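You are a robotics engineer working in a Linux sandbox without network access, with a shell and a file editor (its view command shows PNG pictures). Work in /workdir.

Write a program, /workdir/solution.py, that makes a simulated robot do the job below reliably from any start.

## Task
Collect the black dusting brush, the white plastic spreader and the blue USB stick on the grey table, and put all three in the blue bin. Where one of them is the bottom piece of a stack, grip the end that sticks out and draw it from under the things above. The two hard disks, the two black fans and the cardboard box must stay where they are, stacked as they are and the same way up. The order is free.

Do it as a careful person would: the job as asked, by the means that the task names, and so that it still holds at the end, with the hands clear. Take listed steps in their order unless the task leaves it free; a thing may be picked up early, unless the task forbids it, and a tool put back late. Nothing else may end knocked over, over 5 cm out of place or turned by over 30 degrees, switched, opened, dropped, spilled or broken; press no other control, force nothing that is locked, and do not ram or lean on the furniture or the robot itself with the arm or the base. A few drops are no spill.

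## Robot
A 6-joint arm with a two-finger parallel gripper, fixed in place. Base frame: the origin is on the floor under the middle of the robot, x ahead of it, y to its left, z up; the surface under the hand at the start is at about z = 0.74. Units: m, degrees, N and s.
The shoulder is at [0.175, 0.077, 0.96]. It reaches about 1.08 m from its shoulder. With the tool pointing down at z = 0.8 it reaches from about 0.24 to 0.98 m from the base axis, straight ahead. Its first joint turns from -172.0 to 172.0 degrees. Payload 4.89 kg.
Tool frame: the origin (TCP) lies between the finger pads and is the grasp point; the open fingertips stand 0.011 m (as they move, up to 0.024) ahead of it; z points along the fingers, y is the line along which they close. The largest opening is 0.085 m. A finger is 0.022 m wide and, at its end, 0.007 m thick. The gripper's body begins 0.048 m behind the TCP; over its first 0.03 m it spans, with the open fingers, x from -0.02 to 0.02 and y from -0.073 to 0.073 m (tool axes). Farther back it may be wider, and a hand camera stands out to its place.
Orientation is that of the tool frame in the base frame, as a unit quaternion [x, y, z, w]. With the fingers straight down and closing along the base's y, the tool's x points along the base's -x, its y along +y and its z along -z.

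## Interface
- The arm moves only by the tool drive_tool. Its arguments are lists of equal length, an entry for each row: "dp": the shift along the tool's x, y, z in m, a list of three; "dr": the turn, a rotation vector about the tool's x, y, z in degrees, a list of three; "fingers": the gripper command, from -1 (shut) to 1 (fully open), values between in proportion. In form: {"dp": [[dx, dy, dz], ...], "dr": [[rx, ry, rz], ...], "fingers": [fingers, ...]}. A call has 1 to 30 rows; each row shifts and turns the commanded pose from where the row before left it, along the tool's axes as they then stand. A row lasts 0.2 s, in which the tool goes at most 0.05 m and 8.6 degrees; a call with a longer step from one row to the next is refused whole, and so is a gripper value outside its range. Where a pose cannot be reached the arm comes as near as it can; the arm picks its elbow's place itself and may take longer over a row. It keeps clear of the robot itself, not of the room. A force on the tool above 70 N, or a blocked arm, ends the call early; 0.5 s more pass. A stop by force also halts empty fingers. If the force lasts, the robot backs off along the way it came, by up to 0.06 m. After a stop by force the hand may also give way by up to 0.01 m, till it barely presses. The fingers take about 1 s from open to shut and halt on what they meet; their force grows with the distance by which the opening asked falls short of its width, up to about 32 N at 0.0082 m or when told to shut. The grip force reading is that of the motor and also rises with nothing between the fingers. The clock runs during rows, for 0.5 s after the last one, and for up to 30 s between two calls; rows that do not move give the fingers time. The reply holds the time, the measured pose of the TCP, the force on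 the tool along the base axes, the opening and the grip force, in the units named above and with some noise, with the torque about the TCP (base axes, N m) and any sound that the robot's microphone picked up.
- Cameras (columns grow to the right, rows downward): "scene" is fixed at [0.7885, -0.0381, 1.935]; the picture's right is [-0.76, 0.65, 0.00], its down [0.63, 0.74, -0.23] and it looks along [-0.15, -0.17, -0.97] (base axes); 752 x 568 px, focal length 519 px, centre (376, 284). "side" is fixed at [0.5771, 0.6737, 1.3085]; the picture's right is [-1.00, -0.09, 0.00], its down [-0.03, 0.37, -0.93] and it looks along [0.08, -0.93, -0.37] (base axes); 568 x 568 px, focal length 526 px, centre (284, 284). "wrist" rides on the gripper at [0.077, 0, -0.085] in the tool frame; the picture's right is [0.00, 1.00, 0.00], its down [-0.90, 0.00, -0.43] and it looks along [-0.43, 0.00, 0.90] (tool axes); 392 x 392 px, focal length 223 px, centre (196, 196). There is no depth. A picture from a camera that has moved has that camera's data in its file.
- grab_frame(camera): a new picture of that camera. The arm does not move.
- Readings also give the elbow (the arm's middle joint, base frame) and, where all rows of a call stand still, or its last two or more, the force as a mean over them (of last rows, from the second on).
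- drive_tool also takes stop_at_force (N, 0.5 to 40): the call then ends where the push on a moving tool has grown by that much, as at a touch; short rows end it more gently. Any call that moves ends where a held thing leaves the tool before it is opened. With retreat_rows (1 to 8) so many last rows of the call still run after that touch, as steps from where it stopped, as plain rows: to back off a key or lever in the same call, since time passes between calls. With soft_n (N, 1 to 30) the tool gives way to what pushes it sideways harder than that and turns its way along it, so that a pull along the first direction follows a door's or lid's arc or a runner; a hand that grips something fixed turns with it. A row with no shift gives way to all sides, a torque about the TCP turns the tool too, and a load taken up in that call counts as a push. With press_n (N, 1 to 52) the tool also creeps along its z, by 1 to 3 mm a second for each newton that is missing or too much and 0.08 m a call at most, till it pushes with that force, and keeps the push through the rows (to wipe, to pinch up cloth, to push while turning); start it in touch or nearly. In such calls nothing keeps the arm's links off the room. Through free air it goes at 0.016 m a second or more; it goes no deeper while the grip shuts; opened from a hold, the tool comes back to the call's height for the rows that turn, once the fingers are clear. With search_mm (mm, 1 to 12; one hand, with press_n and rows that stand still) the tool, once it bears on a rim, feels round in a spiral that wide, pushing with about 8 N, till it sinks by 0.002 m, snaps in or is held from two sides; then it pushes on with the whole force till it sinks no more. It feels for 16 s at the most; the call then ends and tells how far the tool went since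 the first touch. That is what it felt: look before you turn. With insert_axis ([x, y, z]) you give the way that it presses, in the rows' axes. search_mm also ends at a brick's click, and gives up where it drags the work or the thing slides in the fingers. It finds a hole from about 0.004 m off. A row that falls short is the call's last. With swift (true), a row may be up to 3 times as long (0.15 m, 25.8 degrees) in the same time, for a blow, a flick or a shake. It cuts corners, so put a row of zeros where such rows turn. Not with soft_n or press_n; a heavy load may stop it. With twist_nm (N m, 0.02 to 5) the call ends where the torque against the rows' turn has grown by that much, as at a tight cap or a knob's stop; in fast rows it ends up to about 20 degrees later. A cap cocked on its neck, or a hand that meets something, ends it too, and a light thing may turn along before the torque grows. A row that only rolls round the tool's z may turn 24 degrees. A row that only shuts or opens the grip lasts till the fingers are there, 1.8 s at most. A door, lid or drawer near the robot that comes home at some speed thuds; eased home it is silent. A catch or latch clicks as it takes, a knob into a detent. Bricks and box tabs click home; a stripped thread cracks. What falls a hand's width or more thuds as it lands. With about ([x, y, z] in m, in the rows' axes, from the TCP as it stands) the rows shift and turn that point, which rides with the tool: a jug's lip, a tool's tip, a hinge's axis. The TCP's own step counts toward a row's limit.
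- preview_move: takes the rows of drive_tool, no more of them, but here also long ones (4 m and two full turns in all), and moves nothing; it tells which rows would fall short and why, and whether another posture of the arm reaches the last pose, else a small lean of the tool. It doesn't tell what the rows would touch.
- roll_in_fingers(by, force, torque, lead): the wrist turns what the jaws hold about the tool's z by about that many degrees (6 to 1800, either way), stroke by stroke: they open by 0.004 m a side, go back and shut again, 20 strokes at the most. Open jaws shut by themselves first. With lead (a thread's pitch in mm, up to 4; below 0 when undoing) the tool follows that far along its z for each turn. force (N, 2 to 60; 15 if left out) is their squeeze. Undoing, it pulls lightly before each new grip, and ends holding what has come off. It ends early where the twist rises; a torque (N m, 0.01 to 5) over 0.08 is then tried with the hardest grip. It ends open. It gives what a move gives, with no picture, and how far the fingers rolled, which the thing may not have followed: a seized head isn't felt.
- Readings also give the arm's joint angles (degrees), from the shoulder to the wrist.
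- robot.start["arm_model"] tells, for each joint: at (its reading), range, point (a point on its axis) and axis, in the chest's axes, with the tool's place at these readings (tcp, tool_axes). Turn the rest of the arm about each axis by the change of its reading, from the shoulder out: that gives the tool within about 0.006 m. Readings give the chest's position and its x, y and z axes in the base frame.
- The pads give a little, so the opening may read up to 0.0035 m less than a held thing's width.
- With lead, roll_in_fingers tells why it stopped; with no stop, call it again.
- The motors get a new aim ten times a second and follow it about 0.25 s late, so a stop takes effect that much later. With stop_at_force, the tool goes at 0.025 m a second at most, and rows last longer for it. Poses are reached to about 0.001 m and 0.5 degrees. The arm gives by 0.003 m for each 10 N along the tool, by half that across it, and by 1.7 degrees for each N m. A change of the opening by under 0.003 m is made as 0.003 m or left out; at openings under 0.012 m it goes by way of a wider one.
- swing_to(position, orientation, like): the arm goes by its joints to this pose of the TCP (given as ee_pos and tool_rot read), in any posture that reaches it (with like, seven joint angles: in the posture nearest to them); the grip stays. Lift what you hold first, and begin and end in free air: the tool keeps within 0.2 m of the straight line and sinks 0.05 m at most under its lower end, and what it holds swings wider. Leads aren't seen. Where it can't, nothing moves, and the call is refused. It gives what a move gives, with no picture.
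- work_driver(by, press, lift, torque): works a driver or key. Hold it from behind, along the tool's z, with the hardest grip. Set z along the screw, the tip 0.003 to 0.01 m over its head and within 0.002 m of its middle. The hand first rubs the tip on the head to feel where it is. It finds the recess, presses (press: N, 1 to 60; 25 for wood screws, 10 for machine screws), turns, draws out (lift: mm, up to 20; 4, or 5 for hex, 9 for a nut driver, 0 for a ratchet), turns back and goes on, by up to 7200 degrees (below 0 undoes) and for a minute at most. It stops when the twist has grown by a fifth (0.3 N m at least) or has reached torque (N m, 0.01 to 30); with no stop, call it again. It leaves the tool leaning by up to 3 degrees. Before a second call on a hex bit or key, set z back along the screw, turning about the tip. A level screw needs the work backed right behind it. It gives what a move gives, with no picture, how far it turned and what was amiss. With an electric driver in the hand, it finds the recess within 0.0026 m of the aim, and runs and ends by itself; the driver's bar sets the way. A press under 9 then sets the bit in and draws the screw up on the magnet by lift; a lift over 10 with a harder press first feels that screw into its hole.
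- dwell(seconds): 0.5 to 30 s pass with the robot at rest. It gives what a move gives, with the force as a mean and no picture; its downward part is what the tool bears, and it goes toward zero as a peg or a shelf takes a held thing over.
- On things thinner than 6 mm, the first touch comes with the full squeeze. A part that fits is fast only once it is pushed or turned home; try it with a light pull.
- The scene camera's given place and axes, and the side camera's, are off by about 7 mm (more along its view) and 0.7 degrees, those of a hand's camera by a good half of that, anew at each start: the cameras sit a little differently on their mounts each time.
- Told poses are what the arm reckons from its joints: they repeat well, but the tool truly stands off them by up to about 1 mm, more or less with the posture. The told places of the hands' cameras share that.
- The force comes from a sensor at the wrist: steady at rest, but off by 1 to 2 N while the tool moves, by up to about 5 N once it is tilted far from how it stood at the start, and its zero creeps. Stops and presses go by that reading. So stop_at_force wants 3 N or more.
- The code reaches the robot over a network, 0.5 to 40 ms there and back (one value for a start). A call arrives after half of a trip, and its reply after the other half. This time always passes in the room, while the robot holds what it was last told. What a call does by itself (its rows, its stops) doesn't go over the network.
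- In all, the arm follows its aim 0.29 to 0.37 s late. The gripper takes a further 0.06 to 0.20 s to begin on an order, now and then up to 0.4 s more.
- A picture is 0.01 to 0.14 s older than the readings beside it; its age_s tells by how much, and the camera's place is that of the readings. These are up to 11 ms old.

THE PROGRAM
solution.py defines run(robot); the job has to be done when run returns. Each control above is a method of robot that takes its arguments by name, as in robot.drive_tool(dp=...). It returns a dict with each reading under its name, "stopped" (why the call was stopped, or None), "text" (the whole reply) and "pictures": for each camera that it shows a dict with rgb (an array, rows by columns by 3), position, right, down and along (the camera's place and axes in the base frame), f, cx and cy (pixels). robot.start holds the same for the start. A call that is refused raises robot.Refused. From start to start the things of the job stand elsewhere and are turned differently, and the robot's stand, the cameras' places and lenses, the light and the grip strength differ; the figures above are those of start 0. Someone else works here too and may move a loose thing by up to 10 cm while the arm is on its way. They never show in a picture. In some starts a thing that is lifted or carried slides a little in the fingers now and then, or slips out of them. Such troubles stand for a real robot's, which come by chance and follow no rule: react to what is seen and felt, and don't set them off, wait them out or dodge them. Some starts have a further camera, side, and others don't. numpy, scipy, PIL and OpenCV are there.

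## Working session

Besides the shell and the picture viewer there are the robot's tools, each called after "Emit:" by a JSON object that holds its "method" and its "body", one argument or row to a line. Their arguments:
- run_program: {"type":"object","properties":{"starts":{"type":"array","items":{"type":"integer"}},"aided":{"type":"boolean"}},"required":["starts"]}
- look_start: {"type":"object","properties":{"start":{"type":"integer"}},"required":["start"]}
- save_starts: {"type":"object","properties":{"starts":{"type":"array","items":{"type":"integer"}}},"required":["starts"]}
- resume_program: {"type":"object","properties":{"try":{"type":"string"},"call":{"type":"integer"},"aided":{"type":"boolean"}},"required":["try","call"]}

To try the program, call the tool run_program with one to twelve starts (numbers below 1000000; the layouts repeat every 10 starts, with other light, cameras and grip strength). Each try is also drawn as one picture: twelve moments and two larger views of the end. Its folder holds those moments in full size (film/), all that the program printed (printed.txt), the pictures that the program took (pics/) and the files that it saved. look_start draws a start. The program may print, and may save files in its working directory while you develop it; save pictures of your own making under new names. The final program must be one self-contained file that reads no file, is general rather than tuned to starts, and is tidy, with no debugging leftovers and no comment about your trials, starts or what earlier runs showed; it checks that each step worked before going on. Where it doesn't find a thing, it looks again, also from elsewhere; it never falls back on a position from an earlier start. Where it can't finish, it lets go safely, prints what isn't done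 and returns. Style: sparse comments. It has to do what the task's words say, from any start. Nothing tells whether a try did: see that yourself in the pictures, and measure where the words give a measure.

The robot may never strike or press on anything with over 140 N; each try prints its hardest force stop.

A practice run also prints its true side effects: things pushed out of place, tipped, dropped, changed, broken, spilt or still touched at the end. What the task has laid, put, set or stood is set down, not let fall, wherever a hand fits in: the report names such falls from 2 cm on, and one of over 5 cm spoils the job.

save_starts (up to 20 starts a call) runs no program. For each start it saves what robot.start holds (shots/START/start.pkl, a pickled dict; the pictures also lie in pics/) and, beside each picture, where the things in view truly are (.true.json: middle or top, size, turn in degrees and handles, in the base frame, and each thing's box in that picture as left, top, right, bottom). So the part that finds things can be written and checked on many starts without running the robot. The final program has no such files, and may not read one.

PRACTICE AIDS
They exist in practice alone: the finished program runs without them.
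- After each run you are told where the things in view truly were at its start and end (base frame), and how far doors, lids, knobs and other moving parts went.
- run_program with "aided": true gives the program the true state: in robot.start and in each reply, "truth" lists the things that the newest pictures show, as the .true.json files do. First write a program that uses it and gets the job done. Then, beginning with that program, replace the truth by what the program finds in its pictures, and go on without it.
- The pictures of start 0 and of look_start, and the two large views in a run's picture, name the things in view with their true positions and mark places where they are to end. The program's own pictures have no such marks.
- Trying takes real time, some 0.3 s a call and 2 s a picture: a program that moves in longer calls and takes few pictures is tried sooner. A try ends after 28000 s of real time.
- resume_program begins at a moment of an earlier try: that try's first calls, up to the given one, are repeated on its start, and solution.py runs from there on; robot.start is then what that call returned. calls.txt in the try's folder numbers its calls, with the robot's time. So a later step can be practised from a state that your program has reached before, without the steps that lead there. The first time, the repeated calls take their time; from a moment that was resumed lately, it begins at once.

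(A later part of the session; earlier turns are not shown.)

View /tmp/m_a.png

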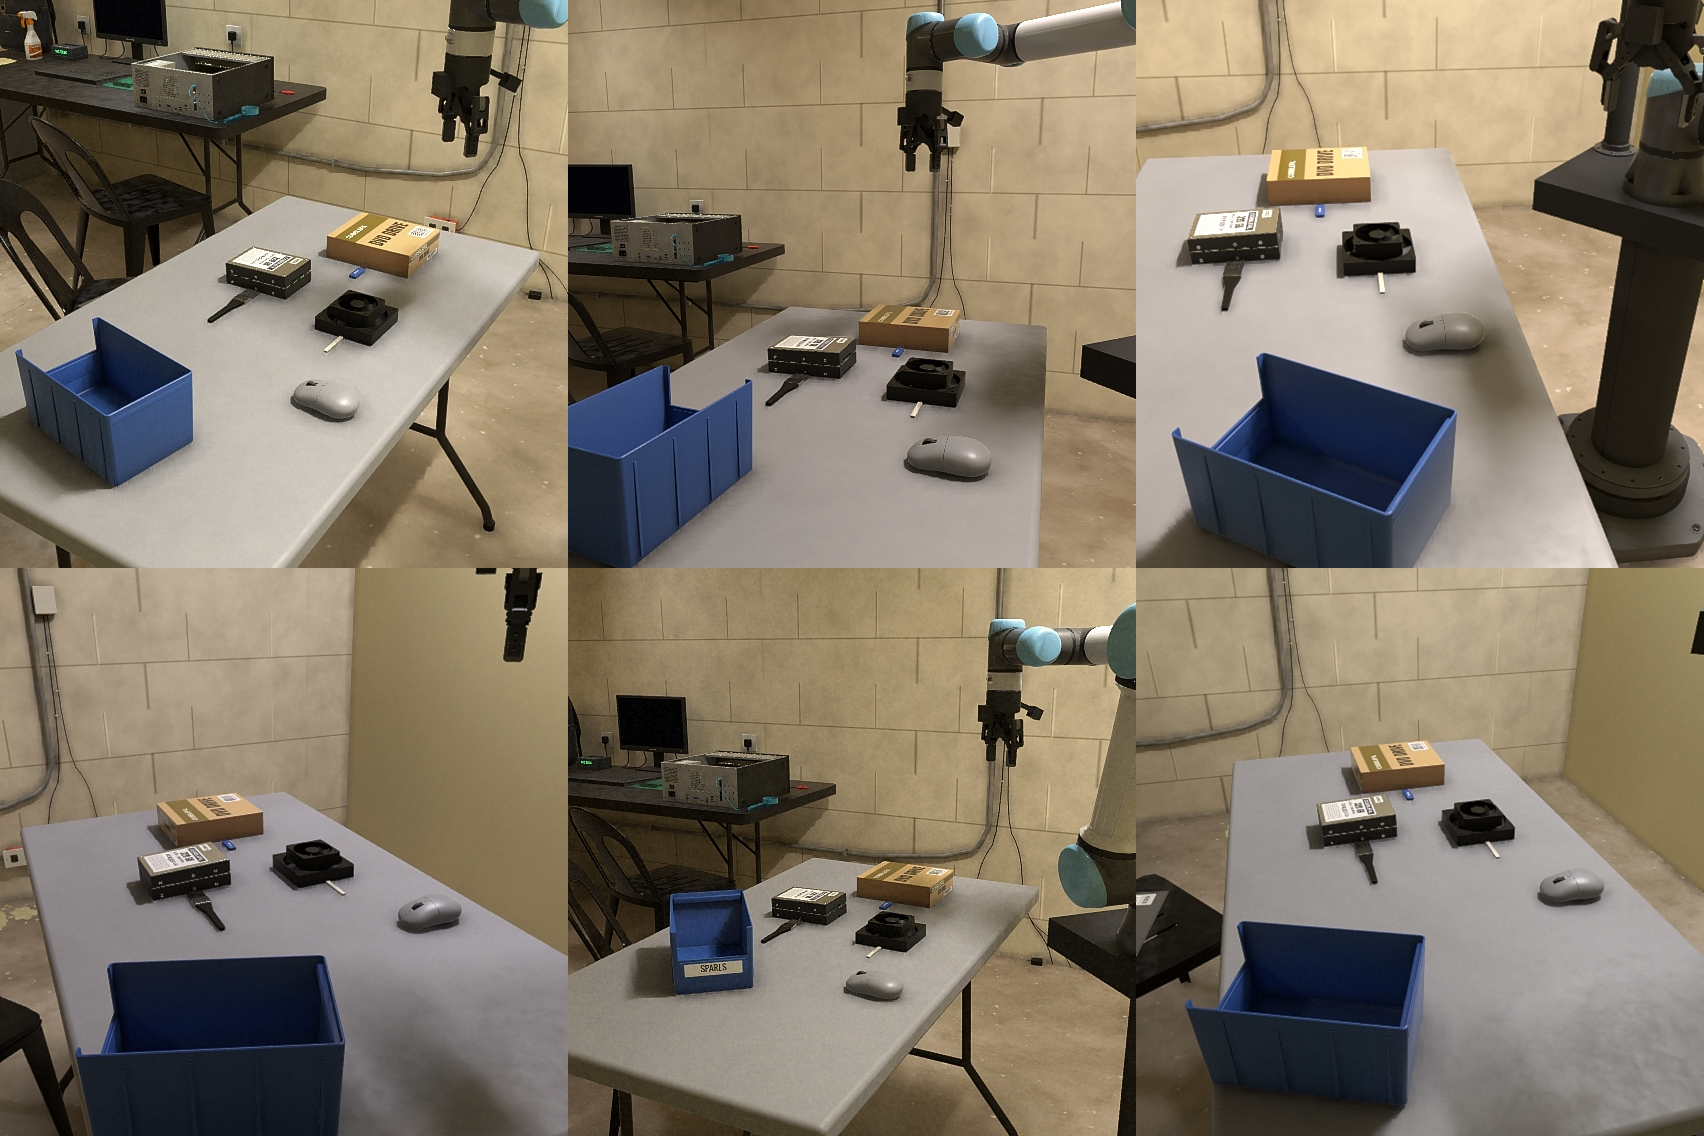

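View /tmp/m_b.png

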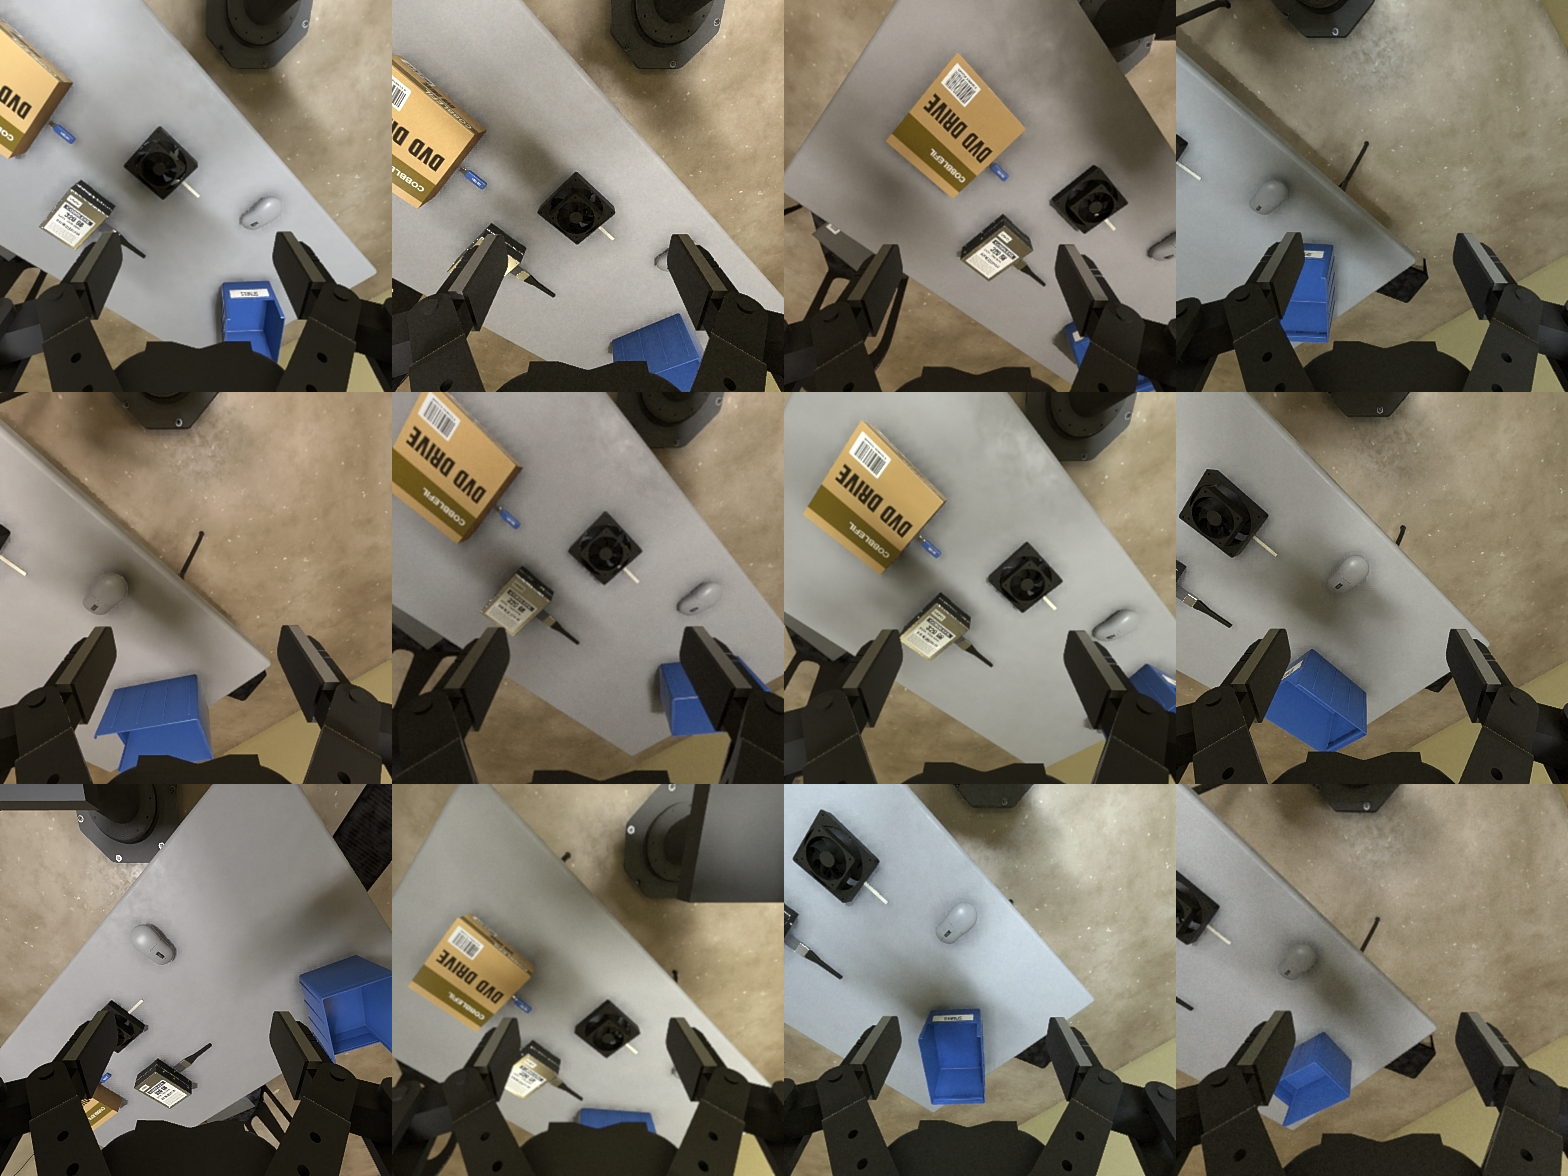

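```bash
mkdir -p /workdir/dev; cd /workdir; cat > dev/lib0.py <<'EOF'
import numpy as np, pickle
from scipy.spatial.transform import Rotation as Rot

def frame(yaw, tilt=0.0):
    """x axis (camera side) points along yaw; tilt>0 leans the hand's back toward +x"""
    c, s = np.cos(yaw), np.sin(yaw)
    R = np.array([[c, s, 0], [s, -c, 0], [0, 0, -1.0]]).T
    return R @ Rot.from_rotvec([0, -tilt, 0]).as_matrix()

class A:
    def __init__(s, robot):
        s.r = robot; s.last = robot.start; s.g = 1.0; s.log = []
    @property
    def p(s): return np.array(s.last['ee_pos'])
    @property
    def R(s): return Rot.from_quat(s.last['tool_rot']).as_matrix()
    def go(s, p, R, g=None, step=0.04, **kw):
        if g is not None: s.g = g
        p0, R0 = s.p, s.R
        rv = Rot.from_matrix(R0.T @ R).as_rotvec()
        n = int(max(1, np.ceil(np.linalg.norm(p - p0) / step), np.ceil(np.degrees(np.linalg.norm(rv)) / 8)))
        dp = [(R0 @ Rot.from_rotvec(rv * i / n).as_matrix()).T @ (p - p0) / n for i in range(n)]
        dr = [np.degrees(rv) / n] * n
        for k in range(0, n, 30):
            s.last = s.r.drive_tool(dp=[list(map(float, d)) for d in dp[k:k+30]], dr=[list(map(float, d)) for d in dr[k:k+30]], fingers=[s.g] * len(dp[k:k+30]), **kw)
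            if s.last['stopped']: print('stopped', s.last['stopped']); break
        print('go', np.round(p, 4), '->', s.last['ee_pos'], s.last['joint angles'], s.last['ft_force'], s.last['opening'], s.last['finger_force'], s.last['time'])
        return s.last
    def grip(s, g, n=1):
        s.g = g
        s.last = s.r.drive_tool(dp=[[0,0,0]]*n, dr=[[0,0,0]]*n, fingers=[g]*n)
        print('grip', g, s.last['opening'], s.last['finger_force'], s.last['ft_force'], s.last['time'])
    def pic(s, cam, tag=''):
        r = s.r.grab_frame(camera=cam)
        s.log.append((tag, cam, r))
        return r
EOF
cat dev/lib0.py > solution.py; cat >> solution.py <<'EOF'

def run(robot):
    a = A(robot)
    T = {t['name']: t for t in robot.start['truth']} if isinstance(robot.start['truth'], list) else robot.start['truth']
    print(T)
    if 'things' in T: T = {t['name']: t for t in T['things']}
    for n in ['dusting brush', 'paste spreader', 'usb stick']:
        c = np.array(T[n]['centre']); yaw = np.radians(T[n]['yaw']) + np.pi
        d = np.array([np.cos(yaw), np.sin(yaw), 0])
        if n == 'dusting brush':
            a.go(c + [0, 0, .25], frame(np.pi * .75))
            print(a.last['text']); print(list(a.last['pictures']))
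        a.go(c + [0, 0, .2], frame(yaw + np.pi/2)); a.pic('wrist', n)
        a.go(c + [0, 0, .07], frame(yaw + np.pi/2)); a.pic('wrist', n)
        a.go(c + [0, 0, .07], frame(yaw)); a.pic('wrist', n)
        a.go(c + d * .03 + [0, 0, .03], frame(yaw), g=0); a.pic('wrist', n); a.pic('side', n)
        a.go(c + [0, 0, .2], frame(yaw), g=1)
    c = np.array(T['blue spares bin']['centre'])
    a.go(np.array([.8, -.12, 1.0]), frame(np.pi*.75))
    a.go(np.array([.88, -.12, 1.0]), frame(np.pi)); a.pic('wrist', 'bin')
    a.go(np.array([.92, -.114, .92]), frame(np.pi)); a.pic('wrist', 'bin')
    a.go(np.array([.80, -.114, .90]), frame(np.pi, np.radians(30))); a.pic('wrist', 'bin')
    a.go(np.array([.6, .1, 1.1]), frame(np.pi))
    a.go(np.array([.6, .3, 1.1]), frame(np.pi)); a.pic('side', 'hand'); a.grip(-1); a.pic('side', 'hand'); a.pic('wrist', 'hand')
    a.go(np.array([.6, .3, 1.1]), frame(np.pi/2)); a.pic('side', 'hand'); a.grip(-.5); a.pic('side', 'hand');  a.pic('wrist', 'hand'); a.grip(1); a.pic('side', 'hand');  a.pic('wrist', 'hand')
    pickle.dump(a.log, open('log.pkl', 'wb'))
EOF
```

```text
(no output)
```

Emit:
{"method": "run_program", "body": {
  "starts": [0],
  "aided": true
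}}

```text
start 0: the program ran to its end; ended at 55 s after 52 calls; force stops 0; side effects: none; picture: runs/002_start0/film.png
truly, at the start (base frame, m): dusting brush middle [0.692, -0.467, 0.744], turned -135.0 degrees; blue spares bin middle [0.955, -0.114, 0.802], turned -87.0 degrees; paste spreader middle [0.53, -0.29, 0.743], turned -135.0 degrees; usb stick middle [0.403, -0.559, 0.744], turned -135.0 degrees; white-tagged hard disk middle [0.601, -0.559, 0.779], turned -135.0 degrees; yellow-tagged hard disk middle [0.601, -0.558, 0.753], turned -135.0 degrees; large case fan middle [0.474, -0.346, 0.753], turned -135.0 degrees; small case fan middle [0.474, -0.347, 0.776], turned -135.0 degrees; boxed dvd drive middle [0.318, -0.643, 0.767], turned -135.0 degrees; small fan rotor middle [0.474, -0.347, 0.777], turned to 0.0 degrees (shut 0.0, open 360.0); large fan rotor middle [0.474, -0.346, 0.754], turned to 0.0 degrees (shut 0.0, open 360.0)
truly, at the end (base frame, m): dusting brush middle [0.692, -0.467, 0.744], turned -135.0 degrees; blue spares bin middle [0.955, -0.114, 0.802], turned -87.0 degrees; paste spreader middle [0.53, -0.29, 0.743], turned -135.0 degrees; usb stick middle [0.403, -0.559, 0.744], turned -135.0 degrees; white-tagged hard disk middle [0.601, -0.559, 0.779], turned -135.0 degrees; yellow-tagged hard disk middle [0.601, -0.558, 0.753], turned -135.0 degrees; large case fan middle [0.474, -0.346, 0.753], turned -135.0 degrees; small case fan middle [0.474, -0.347, 0.776], turned -135.0 degrees; boxed dvd drive middle [0.318, -0.643, 0.767], turned -135.0 degrees
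truly, parts that move: small fan rotor turns from 0 (shut) to 360 (open) degrees: 0 at the start, 0 to 0 on the way, 0 at the end; large fan rotor turns from 0 (shut) to 360 (open) degrees: 0 at the start, 0 to 0 on the way, 0 at the end
, 90.9] [-0.1, 0.1, 0.2] 0.0423 0.0 10.4
go [ 0.692 -0.467  0.944] -> [0.6912, -0.4663, 0.9442] [-46.4, 42.9, 0.0, 59.7, 102.9, 89.8, 88.7] [0.0, 0.6, 0.0] 0.0853 0.1 12.2
go [ 0.53  -0.29   0.943] -> [0.531, -0.2905, 0.9439] [-45.7, 12.8, 0.0, 105.9, 118.4, 90.1, -0.7] [-0.1, -0.2, 0.2] 0.0853 0.0 15.2
go [ 0.53  -0.29   0.813] -> [0.5297, -0.2901, 0.8132] [-45.7, 24.2, 0.0, 114.0, 138.3, 90.0, -0.6] [-0.2, 0.3, 0.5] 0.0853 0.1 16.8
go [ 0.53  -0.29   0.813] -> [0.5298, -0.2902, 0.8133] [-45.7, 24.3, 0.0, 113.9, 138.2, 90.1, 89.2] [-0.3, 0.2, 0.3] 0.0853 0.1 19.9
go [ 0.5512 -0.2688  0.773 ] -> [0.5518, -0.2681, 0.7729] [-42.4, 29.6, 0.0, 113.7, 143.2, 90.1, 92.6] [-0.1, 0.1, 0.4] 0.0423 0.0 21.0
go [ 0.53  -0.29   0.943] -> [0.5282, -0.29, 0.9432] [-45.9, 12.3, 0.0, 106.8, 119.3, 90.0, 89.1] [-0.2, 0.3, -0.3] 0.0853 0.0 22.7
go [ 0.403 -0.559  0.944] -> [0.4034, -0.5586, 0.9429] [-70.3, 25.7, 0.0, 88.0, 113.4, 89.8, -25.3] [0.2, 0.6, 0.1] 0.0853 0.1 25.8
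go [ 0.403 -0.559  0.814] -> [0.4032, -0.56, 0.8143] [-70.2, 34.8, 0.0, 95.4, 130.5, 90.1, -25.2] [0.3, 0.3, 0.4] 0.0853 0.1 27.4
go [ 0.403 -0.559  0.814] -> [0.403, -0.5588, 0.8143] [-70.2, 34.8, 0.0, 95.4, 130.2, 90.0, 64.8] [0.4, 0.2, 0.6] 0.0853 0.0 30.5
go [ 0.4242 -0.5378  0.774 ] -> [0.4244, -0.5378, 0.7739] [-67.8, 37.9, 0.0, 97.6, 135.4, 90.1, 66.8] [0.1, 0.2, 0.4] 0.0423 0.0 31.6
go [ 0.403 -0.559  0.944] -> [0.402, -0.5583, 0.9438] [-70.3, 25.3, 0.0, 88.5, 114.0, 90.0, 64.6] [0.2, 0.4, -0.6] 0.0853 0.0 33.3
go [ 0.8  -0.12  1.  ] -> [0.8021, -0.1216, 1.0027] [-19.7, 36.4, 0.0, 61.9, 98.2, 89.6, 25.4] [0.1, -0.2, 0.3] 0.0853 0.1 37.2
go [ 0.88 -0.12  1.  ] -> [0.8794, -0.1208, 0.9996] [-17.7, 50.0, 0.0, 38.7, 88.7, 90.1, -17.6] [-0.2, 0.2, 0.4] 0.0853 0.0 39.1
go [ 0.92  -0.114  0.92 ] -> [0.9203, -0.1138, 0.9202] [-16.4, 59.4, 0.0, 32.6, 92.0, 90.1, -16.3] [-0.3, -0.1, 0.5] 0.0853 0.1 40.4
go [ 0.8   -0.114  0.9  ] -> [0.8004, -0.1137, 0.9001] [-22.7, 32.7, 0.0, 98.1, 159.2, 78.8, -19.7] [0.7, -0.1, 0.9] 0.0853 0.1 41.9
go [0.6 0.1 1.1] -> [0.5997, 0.0986, 1.1007] [-3.7, 5.6, 0.0, 90.3, 96.1, 90.1, -3.8] [0.4, -0.1, -0.2] 0.0853 0.1 44.4
go [0.6 0.3 1.1] -> [0.5993, 0.3012, 1.0994] [16.7, 15.3, 0.0, 78.8, 94.1, 90.1, 16.6] [-0.1, -0.3, 0.1] 0.0853 0.0 46.5
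grip -1 0.0 24.3 [0.0, -0.1, 0.1] 48.4
go [0.6 0.3 1.1] -> [0.6005, 0.2997, 1.1013] [16.4, 15.1, 0.0, 78.9, 94.2, 89.7, 106.6] [0.0, 0.4, -0.3] 0.0 23.9 51.5
grip -0.5 0.0209 0.0 [0.1, 0.2, 0.1] 52.9
grip 1 0.0853 0.1 [0.2, 0.2, -0.1] 54.6
```

```bash
cd /workdir; ls runs/002_start0 runs/002_start0/*/; head -c 5000 runs/002_start0/printed.txt; cat > dev/mont.py <<'EOF'
import sys
from PIL import Image, ImageDraw
def mont(files, out, cols=3, scale=1.0):
    ims=[Image.open(f).convert('RGB') if isinstance(f,str) else Image.fromarray(f) for f in files]
    ims=[im.resize((int(im.width*scale),int(im.height*scale)),Image.BICUBIC) for im in ims]
    w=max(i.width for i in ims); h=max(i.height for i in ims)
    W=Image.new('RGB',(w*cols,h*((len(ims)+cols-1)//cols)))
    for j,im in enumerate(ims):
        W.paste(im,((j%cols)*w,(j//cols)*h))
        if isinstance(files[j],str): ImageDraw.Draw(W).text(((j%cols)*w+3,(j//cols)*h+3),files[j].split('/')[-1],fill=(255,255,0))
    W.save(out)
if __name__=='__main__':
    mont(sys.argv[4:],sys.argv[1],int(sys.argv[2]),float(sys.argv[3]))
EOF
python3 dev/mont.py /tmp/m_a.png 4 1.1 $(ls runs/002_start0/pics/*wrist.png | sed -n 2,13p)
```

```text
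runs/002_start0:
calls.txt
film
film.png
log.pkl
pics
printed.txt
solution.py

runs/002_start0/film/:
00_0s.png
01_5s.png
02_12s.png
03_12s.png
04_20s.png
05_26s.png
06_32s.png
07_37s.png
08_44s.png
09_44s.png
10_52s.png
11_55s.png

runs/002_start0/pics/:
000_scene.json
000_scene.png
000_side.json
000_side.png
000_wrist.json
000_wrist.png
003_wrist.json
003_wrist.png
006_wrist.json
006_wrist.png
008_wrist.json
008_wrist.png
010_wrist.json
010_wrist.png
011_side.json
011_side.png
015_wrist.json
015_wrist.png
017_wrist.json
017_wrist.png
020_wrist.json
020_wrist.png
022_wrist.json
022_wrist.png
023_side.json
023_side.png
027_wrist.json
027_wrist.png
029_wrist.json
029_wrist.png
031_wrist.json
031_wrist.png
034_wrist.json
034_wrist.png
035_side.json
035_side.png
040_wrist.json
040_wrist.png
042_wrist.json
042_wrist.png
044_wrist.json
044_wrist.png
048_side.json
048_side.png
050_side.json
050_side.png
051_wrist.json
051_wrist.png
054_side.json
054_side.png
056_side.json
056_side.png
057_wrist.json
057_wrist.png
059_side.json
059_side.png
060_wrist.json
060_wrist.png
{'dusting brush': {'name': 'dusting brush', 'centre': [0.692, -0.467, 0.744], 'size': [0.155, 0.032, 0.008], 'yaw': -135.0, 'tilt': 0, 'foot_top_z': [0.74, 0.748]}, 'blue spares bin': {'name': 'blue spares bin', 'centre': [0.955, -0.114, 0.802], 'size': [0.15, 0.235, 0.125], 'yaw': -87.0, 'tilt': 0, 'foot_top_z': [0.74, 0.865], 'handles': [[0.841, -0.12, 0.805]]}, 'paste spreader': {'name': 'paste spreader', 'centre': [0.53, -0.29, 0.743], 'size': [0.082, 0.016, 0.005], 'yaw': -135.0, 'tilt': 0, 'foot_top_z': [0.74, 0.745]}, 'usb stick': {'name': 'usb stick', 'centre': [0.403, -0.559, 0.744], 'size': [0.058, 0.018, 0.009], 'yaw': -135.0, 'tilt': 0, 'foot_top_z': [0.74, 0.749]}, 'white-tagged hard disk': {'name':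 'white-tagged hard disk', 'centre': [0.601, -0.559, 0.779], 'size': [0.102, 0.026, 0.147], 'yaw': -135.0, 'tilt': 88, 'foot_top_z': [0.763, 0.794]}, 'yellow-tagged hard disk': {'name': 'yellow-tagged hard disk', 'centre': [0.601, -0.558, 0.753], 'size': [0.102, 0.026, 0.147], 'yaw': -135.0, 'tilt': 89, 'foot_top_z': [0.738, 0.767]}, 'large case fan': {'name': 'large case fan', 'centre': [0.474, -0.346, 0.753], 'size': [0.12, 0.12, 0.025], 'yaw': -135.0, 'tilt': 1, 'foot_top_z': [0.74, 0.766]}, 'small case fan': {'name': 'small case fan', 'centre': [0.474, -0.347, 0.776], 'size': [0.08, 0.08, 0.025], 'yaw': -135.0, 'tilt': 1, 'foot_top_z': [0.763, 0.789]}, 'boxed dvd drive': {'name': 'boxed dvd drive', 'centre': [0.318, -0.643, 0.767], 'size': [0.17, 0.2, 0.055], 'yaw': -135.0, 'tilt': 0, 'foot_top_z': [0.74, 0.795]}, 'small fan rotor': {'name': 'small fan rotor', 'centre': [0.474, -0.347, 0.777], 'moves': 'turns', 'axis': [-0.01, -0.01, 1.0], 'pivot': [0.474, -0.347, 0.773], 'now': 0.0, 'shut_open': [0.0, 360.0]}, 'large fan rotor': {'name': 'large fan rotor', 'centre': [0.474, -0.346, 0.754], 'moves': 'turns', 'axis': [-0.01, -0.01, 1.0], 'pivot': [0.474, -0.346, 0.75], 'now': 0.0, 'shut_open': [0.0, 360.0]}}
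go [ 0.692 -0.467  0.994] -> [0.6924, -0.4666, 0.9937] [-46.2, 42.2, 0.0, 53.5, 95.4, 90.1, -1.1] [0.0, 0.6, -0.2] 0.0853 0.2 2.9
time: 2.9
ee_pos: [0.6924, -0.4666, 0.9937]
tool_rot: [0.384, 0.924, 0.0, -0.003]
ft_force: [0.0, 0.6, -0.2]
wrist_torque: [-0.1, -0.02, 0.02]
opening: 0.0853
finger_force: 0.2
joint angles: [-46.2, 42.2, 0.0, 53.5, 95.4, 90.1, -1.1]
elbow: [0.2632, -0.2011, 1.275]
joints allow a turn about the tool's z of: [170.0, -170.0]
chest position: [0.0001, 0.0001, 0.96]
chest axes: [[1.0, 0.0, 0.0], [0.0, 1.0, 0.0], [0.0, 0.0, 1.0]]
[]
go [ 0.692 -0.467  0.944] -> [0.6918, -0.4676, 0.9441] [-46.3, 43.1, 0.0, 59.5, 102.9, 90.0, -1.2] [-0.3, 0.4, 0.2] 0.0853 0.1 4.0
go [ 0.692 -0.467  0.814] -> [0.6922, -0.4668, 0.8145] [-46.2, 49.8, 0.0, 67.3, 117.2, 90.0, -1.5] [0.2, 0.3, 0.5] 0.0853 0.0 5.5
go [ 0.692 -0.467  0.814] -> [0.6923, -0.4668, 0.8145] [-46.2, 49.9, 0.0, 66.9, 116.7, 90.2, 88.8] [-0.1, 0.0, 0.3] 0.0853 0.0 8.6
go [ 0.7132 -0.4458  0.774 ] -> [0.7132, -0.4457, 0.7737] [-44.1, 53.4, 0.0, 66.8, 120.0, 89.9, 90.9] [-0.1, 0.1, 0.2] 0.0423 0.0 10.4
go [ 0.692 -0.467  0.944] -> [0.6912, -0.4663, 0.9442] [-46.4, 42.9, 0.0, 59.7, 102.9, 89.8, 88.7] [0.0, 0.6, 0.0] 0.0853 0.1 12.2
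go [ 0.53  -0.29   0.943] -> [0.531, -0.2905, 0.9439] [-45.7, 12.8, 0.0, 105.9, 118.4, 90.1, -0.7] [-0.1, -0.2, 0.2] 0.0853 0.0 15.2
go [ 0.53  -0.29   0.813] -> [0.5297, -0.2901, 0.8132] [-45.7, 24.2, 0.0, 114.0, 138.3, 90.0, -0.6] [-0.2, 0.3, 0.5] 0.0853 0.1 16.8
go [ 0.53  -0.29   0.813] -> [0.5298, -0.2902, 0.8133] [-45.7, 24.3, 0.0, 113.9, 138.2, 90.1, 89.2] [-0.3, 0.2, 0.3] 0.0853 0.1 19.9
go [ 0.5512 -0.2688  0.773 ] -> [0.5518, -0.2681, 0.7729] [-42.4, 29.6, 0.0, 113.7, 143.2, 90.1, 92.6] [-0.1, 0.1, 0.4] 0.0423 0.0 21.0
go [ 0.53  -0.29   0.943] -> [0.5282, -0.29, 0.9432] [-45.9, 12.3, 0.0, 106.8, 119.3, 90.0, 89.1] [-0.2, 0.3, -0.3] 0.0853 0.0 22.7
go [ 0.403 -0.559  0.944] -> [0.4034, -0.5586, 0.9429] [-70.3, 25.7, 0.0, 88.0, 113.4, 89.8, -25.3] [0.2, 0.6, 0.1] 0.0853 0.1 25.8
go [ 0.403 -0.559  0.814] -> [0.4032, -0.56, 0.8143] [-70.2, 34.8, 0.0, 95.4, 130.5, 90.1, -25.2] [0.3, 0.3, 0.4] 0.0853 0.1 27.4
go [ 0.403 -0.559  0.814] -> [0.403, -0.5588, 0.8143] [-70.2, 34.8, 0.0, 95.4, 130.2, 90.0, 64.8] [0.4, 0.2, 0.6] 0.0853 0.0 30.5
go [ 0.4242 -0.5378  0.774 ] -> [0.4244, -0.5378, 0.7739] [-67.8, 37.9, 0.0, 97.6, 135.4, 90.1, 66.8] [0.1, 0.2, 0.4] 0.0423 0.0 31.6
go [ 0.403 -0.559  0.944] -> [0.402, -0.5583, 0.9438] [-70.3, 25.3, 0.0, 88.5, 114.0, 90.0, 64.6] [0.2, 0.4, -0.6] 0.0853 0.0 33.3
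go [ 0.8  -0.12  1.  ] -> [0.8021, -0.1216, 1.0027] [-19.7, 36.4, 0.0, 61.9, 98.2, 89.6, 25.4] [0.1, -0.2, 0.3] 0.0853 0.1 37.2
go [ 0.88 -0.12  1.  ] -> [0.8794, -0.1208, 0.9996] [-17.7, 50.0, 0.0, 38.7, 88.7, 90.1, -17.6] [-0.2, 0.2, 0.4] 0.0853 0.0 39.1
go [ 0.92  -0.114  0.92 ] -> [0.9203, -0.1138, 0.9202] [-16.4, 59.4, 0.0, 32.6, 92.0, 90.1, -16.3] [-0.3, -0.1, 0.5] 0.0853 0.1 40.4
go [ 0.8   -0.114  0.9  ] -> [0.8004, -0.1137, 0.9001] [-22.7, 32.7, 0.0, 98.1, 159.2, 78.8, -19.7] [0.7, -0.1, 0.9
```

View /tmp/m_a.png

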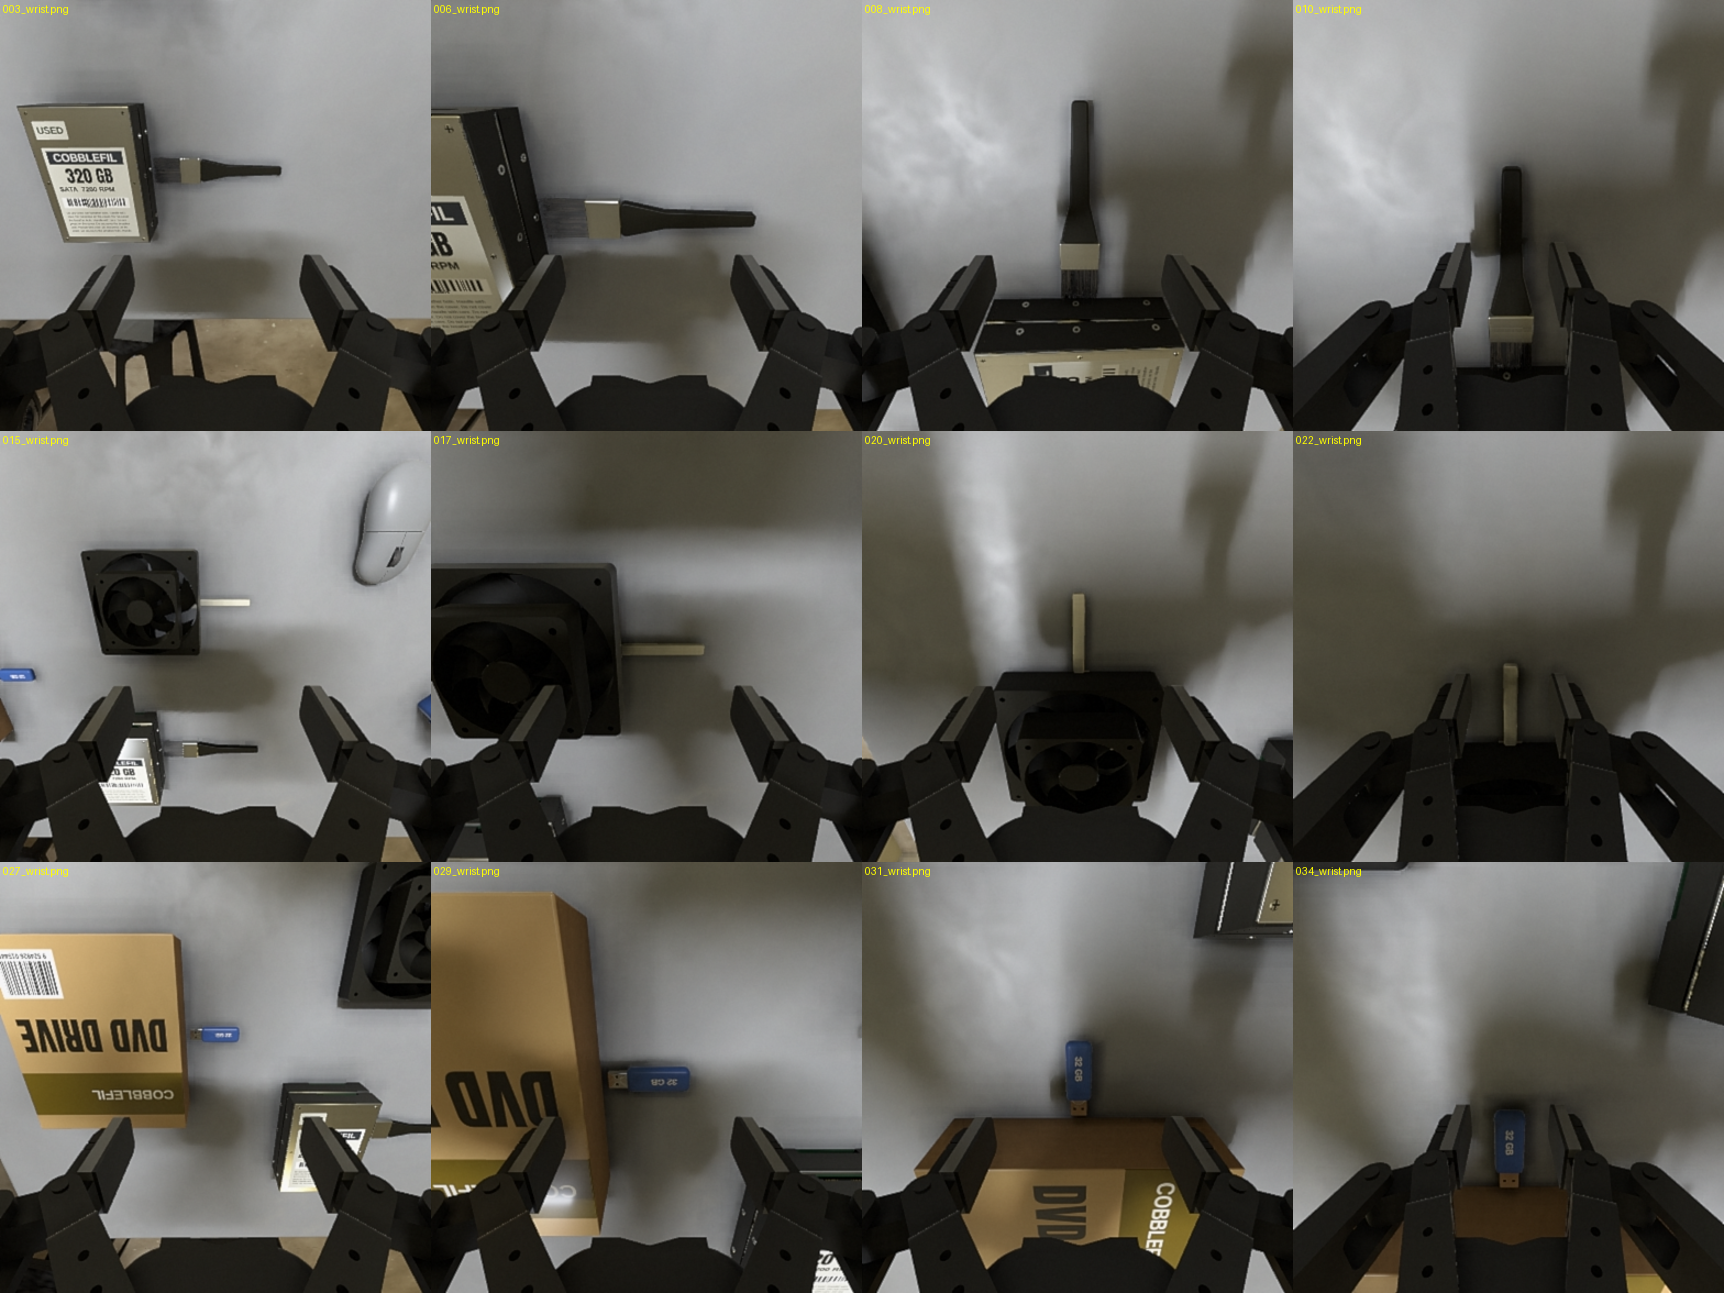

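```bash
cd /workdir; P=runs/002_start0/pics; python3 dev/mont.py /tmp/m_a.png 3 1.5 $P/040_wrist.png $P/042_wrist.png $P/044_wrist.png $P/051_wrist.png $P/057_wrist.png $P/060_wrist.png;  python3 dev/mont.py /tmp/m_b.png 3 1 $P/048_side.png $P/050_side.png $P/054_side.png $P/056_side.png $P/059_side.png $P/011_side.png; cat runs/002_start0/calls.txt | head -20
```

```text
1 2.9 s drive_tool
2 4.0 s drive_tool
3 4.0 s grab_frame
4 5.5 s drive_tool
5 5.5 s grab_frame
6 8.6 s drive_tool
7 8.6 s grab_frame
8 10.4 s drive_tool
9 10.4 s grab_frame
10 10.4 s grab_frame
11 12.2 s drive_tool
12 15.2 s drive_tool
13 15.2 s grab_frame
14 16.8 s drive_tool
15 16.8 s grab_frame
16 19.9 s drive_tool
17 19.9 s grab_frame
18 21.0 s drive_tool
19 21.0 s grab_frame
20 21.0 s grab_frame
```

View /tmp/m_a.png

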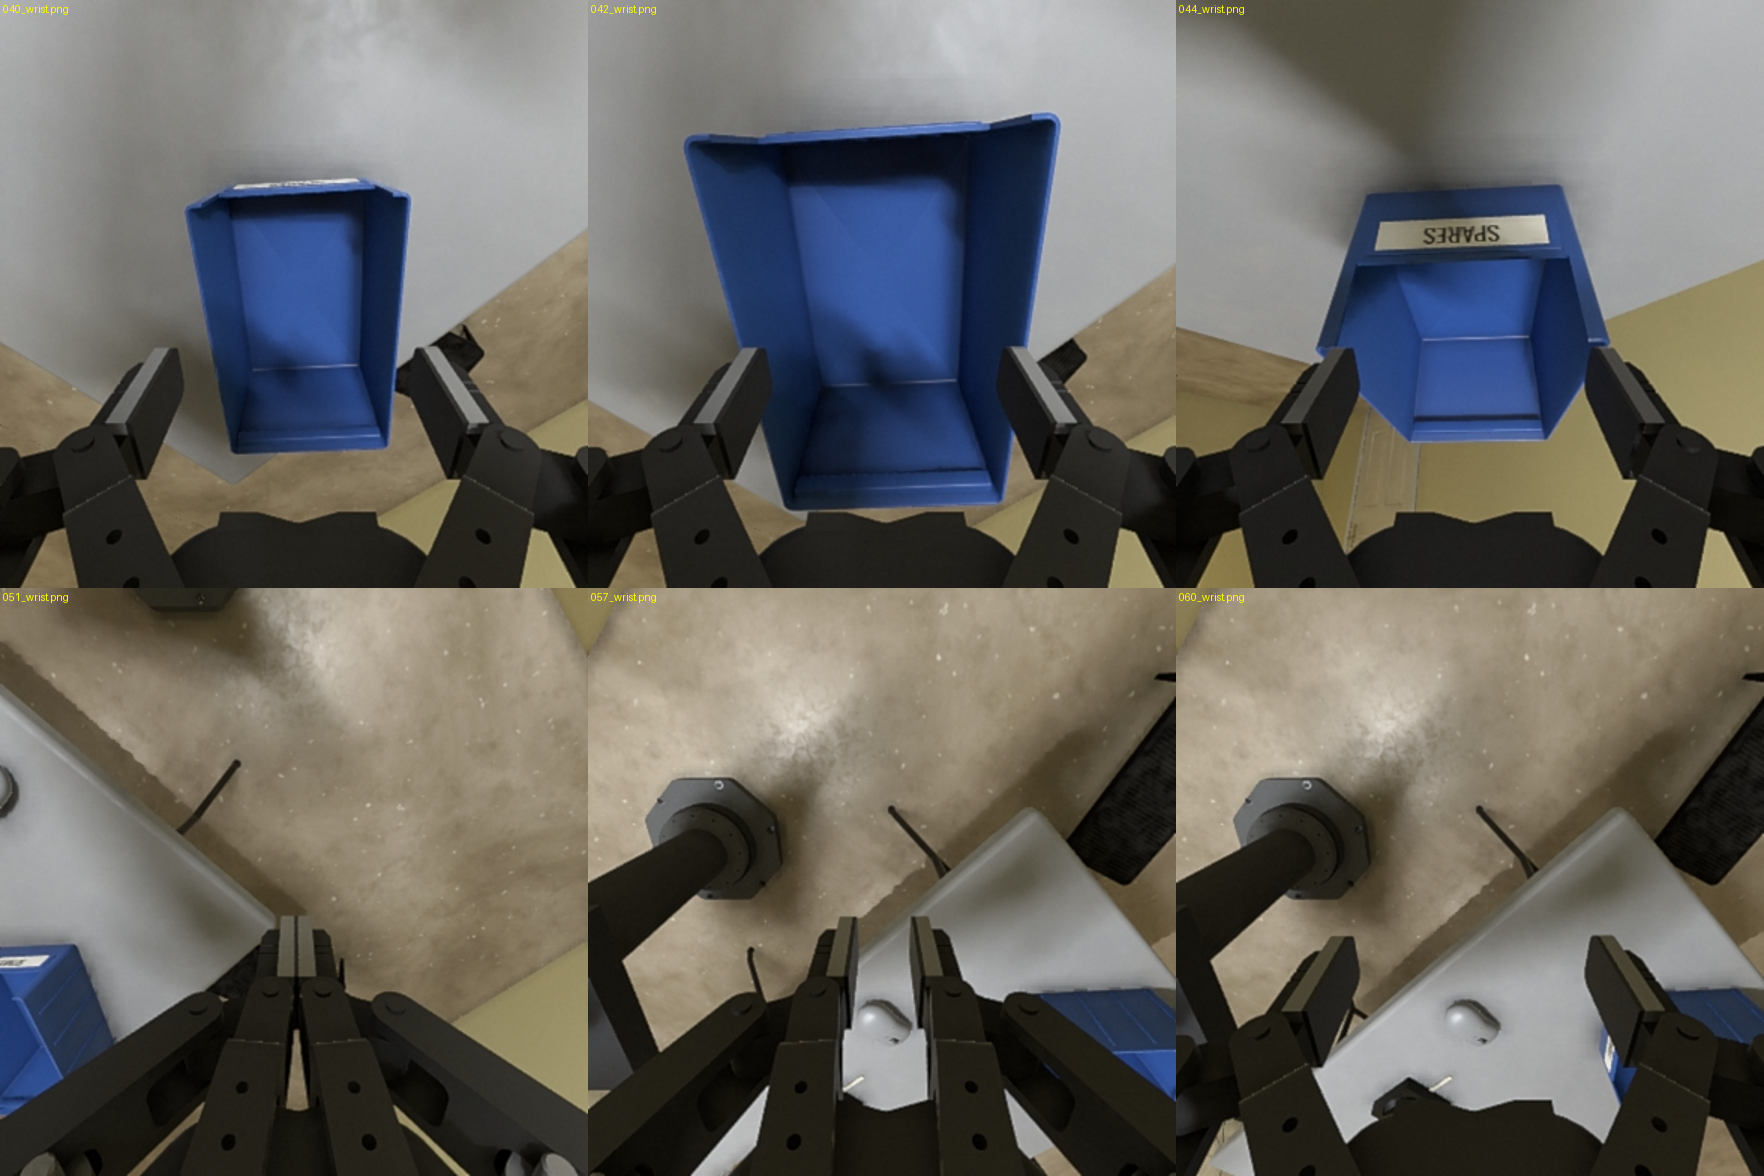

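View /tmp/m_b.png

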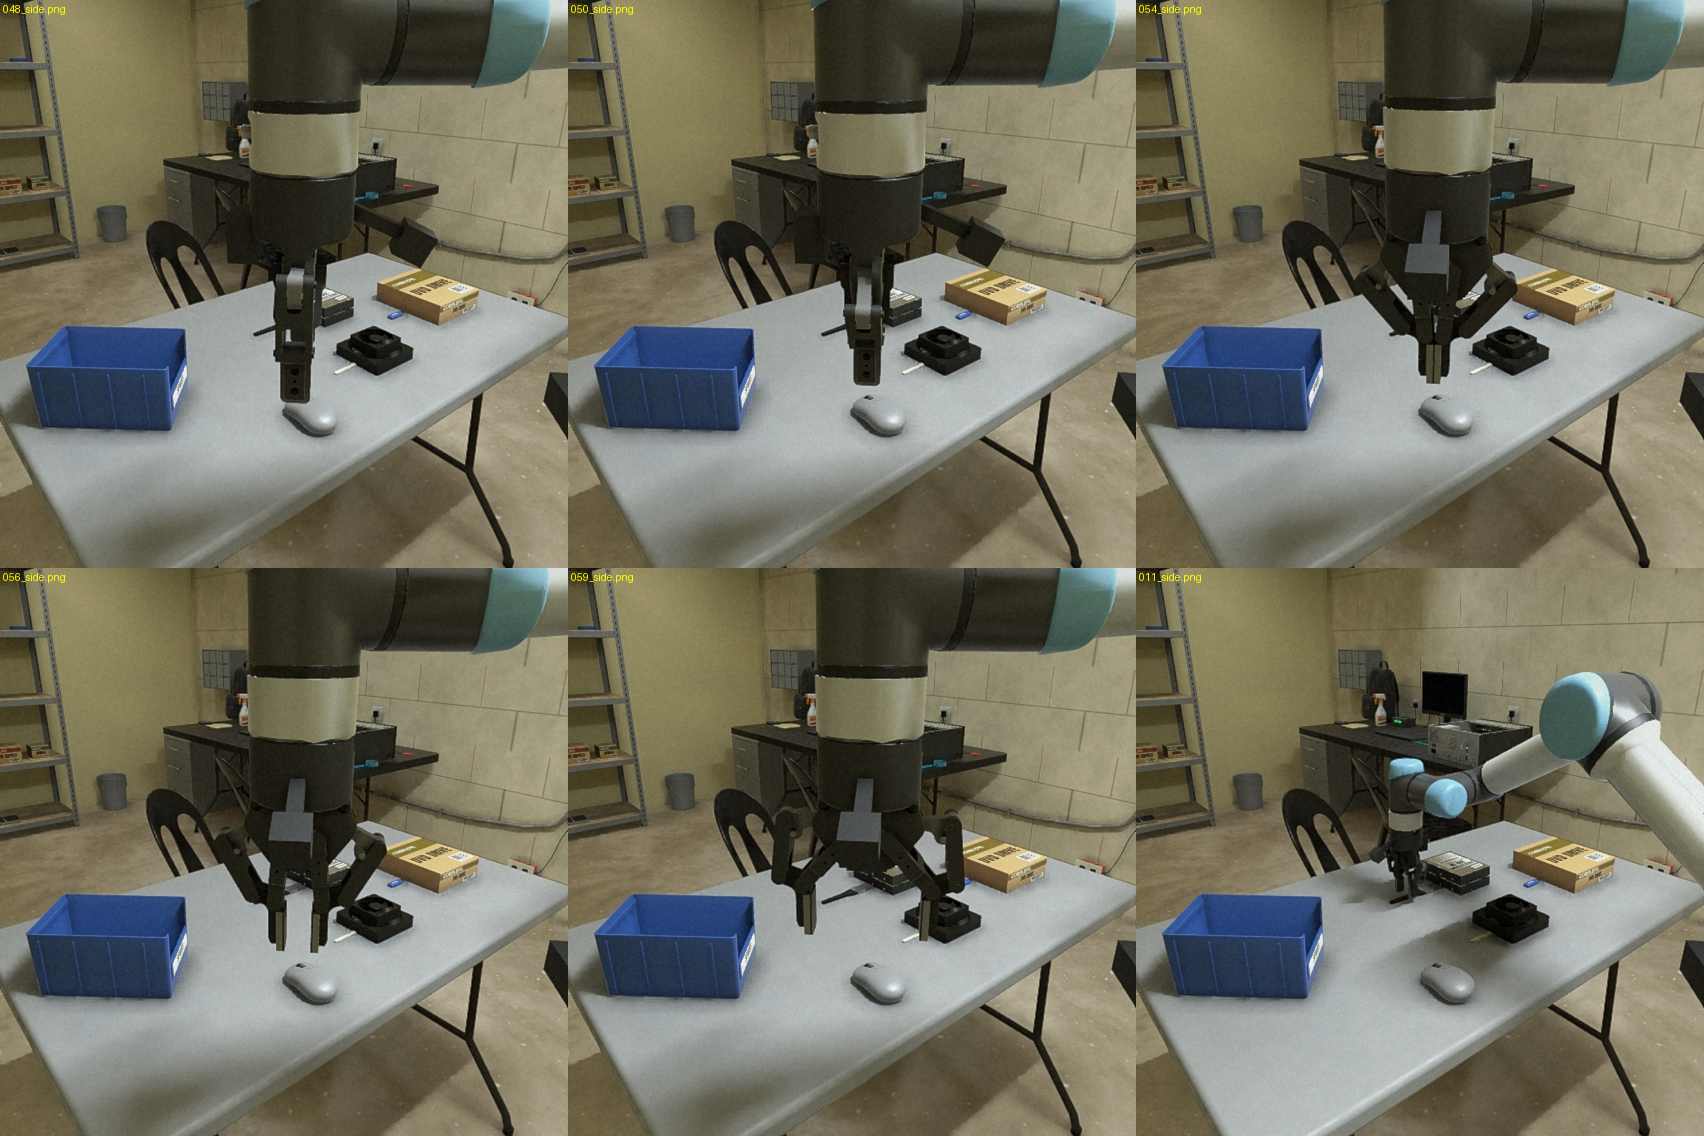

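```bash
cd /workdir; ls . dev; P=runs/002_start0/pics; python3 - <<'EOF'
from PIL import Image, ImageDraw
import numpy as np
P='/workdir/runs/002_start0/pics/'
def crop(f,box,s,g=1.0):
    im=Image.open(P+f).convert('RGB').crop(box)
    a=(np.asarray(im)/255.)**g*255
    im=Image.fromarray(a.astype('uint8')).resize((int(im.width*s),int(im.height*s)),Image.BICUBIC)
    d=ImageDraw.Draw(im)
    for x in range(box[0]//20*20+20,box[2],20):
        d.line([((x-box[0])*s,0),((x-box[0])*s,8)],fill='yellow'); d.text(((x-box[0])*s+2,8),str(x),fill='yellow')
    for y in range(box[1]//20*20+20,box[3],20):
        d.line([(0,(y-box[1])*s),(8,(y-box[1])*s)],fill='yellow'); d.text((10,(y-box[1])*s-4),str(y),fill='yellow')
    return im
ims=[crop('050_side.png',(200,90,450,410),2.4,.5),crop('054_side.png',(180,90,430,410),2.4,.5),crop('056_side.png',(180,90,430,410),2.4,.5)]
W=Image.new('RGB',(sum(i.width for i in ims),ims[0].height)); x=0
for i in ims: W.paste(i,(x,0)); x+=i.width
W.save('/tmp/m_a.png')
ims=[crop('042_wrist.png',(50,60,330,350),3.2,.8),crop('044_wrist.png',(80,110,300,310),4,.8)]
W=Image.new('RGB',(sum(i.width for i in ims),ims[0].height)); x=0
for i in ims: W.paste(i,(x,0)); x+=i.width
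W.save('/tmp/m_b.png')
EOF
```

```text
.:
dev
pics
runs
shots
solution.py
start0

dev:
lib0.py
mont.py
```

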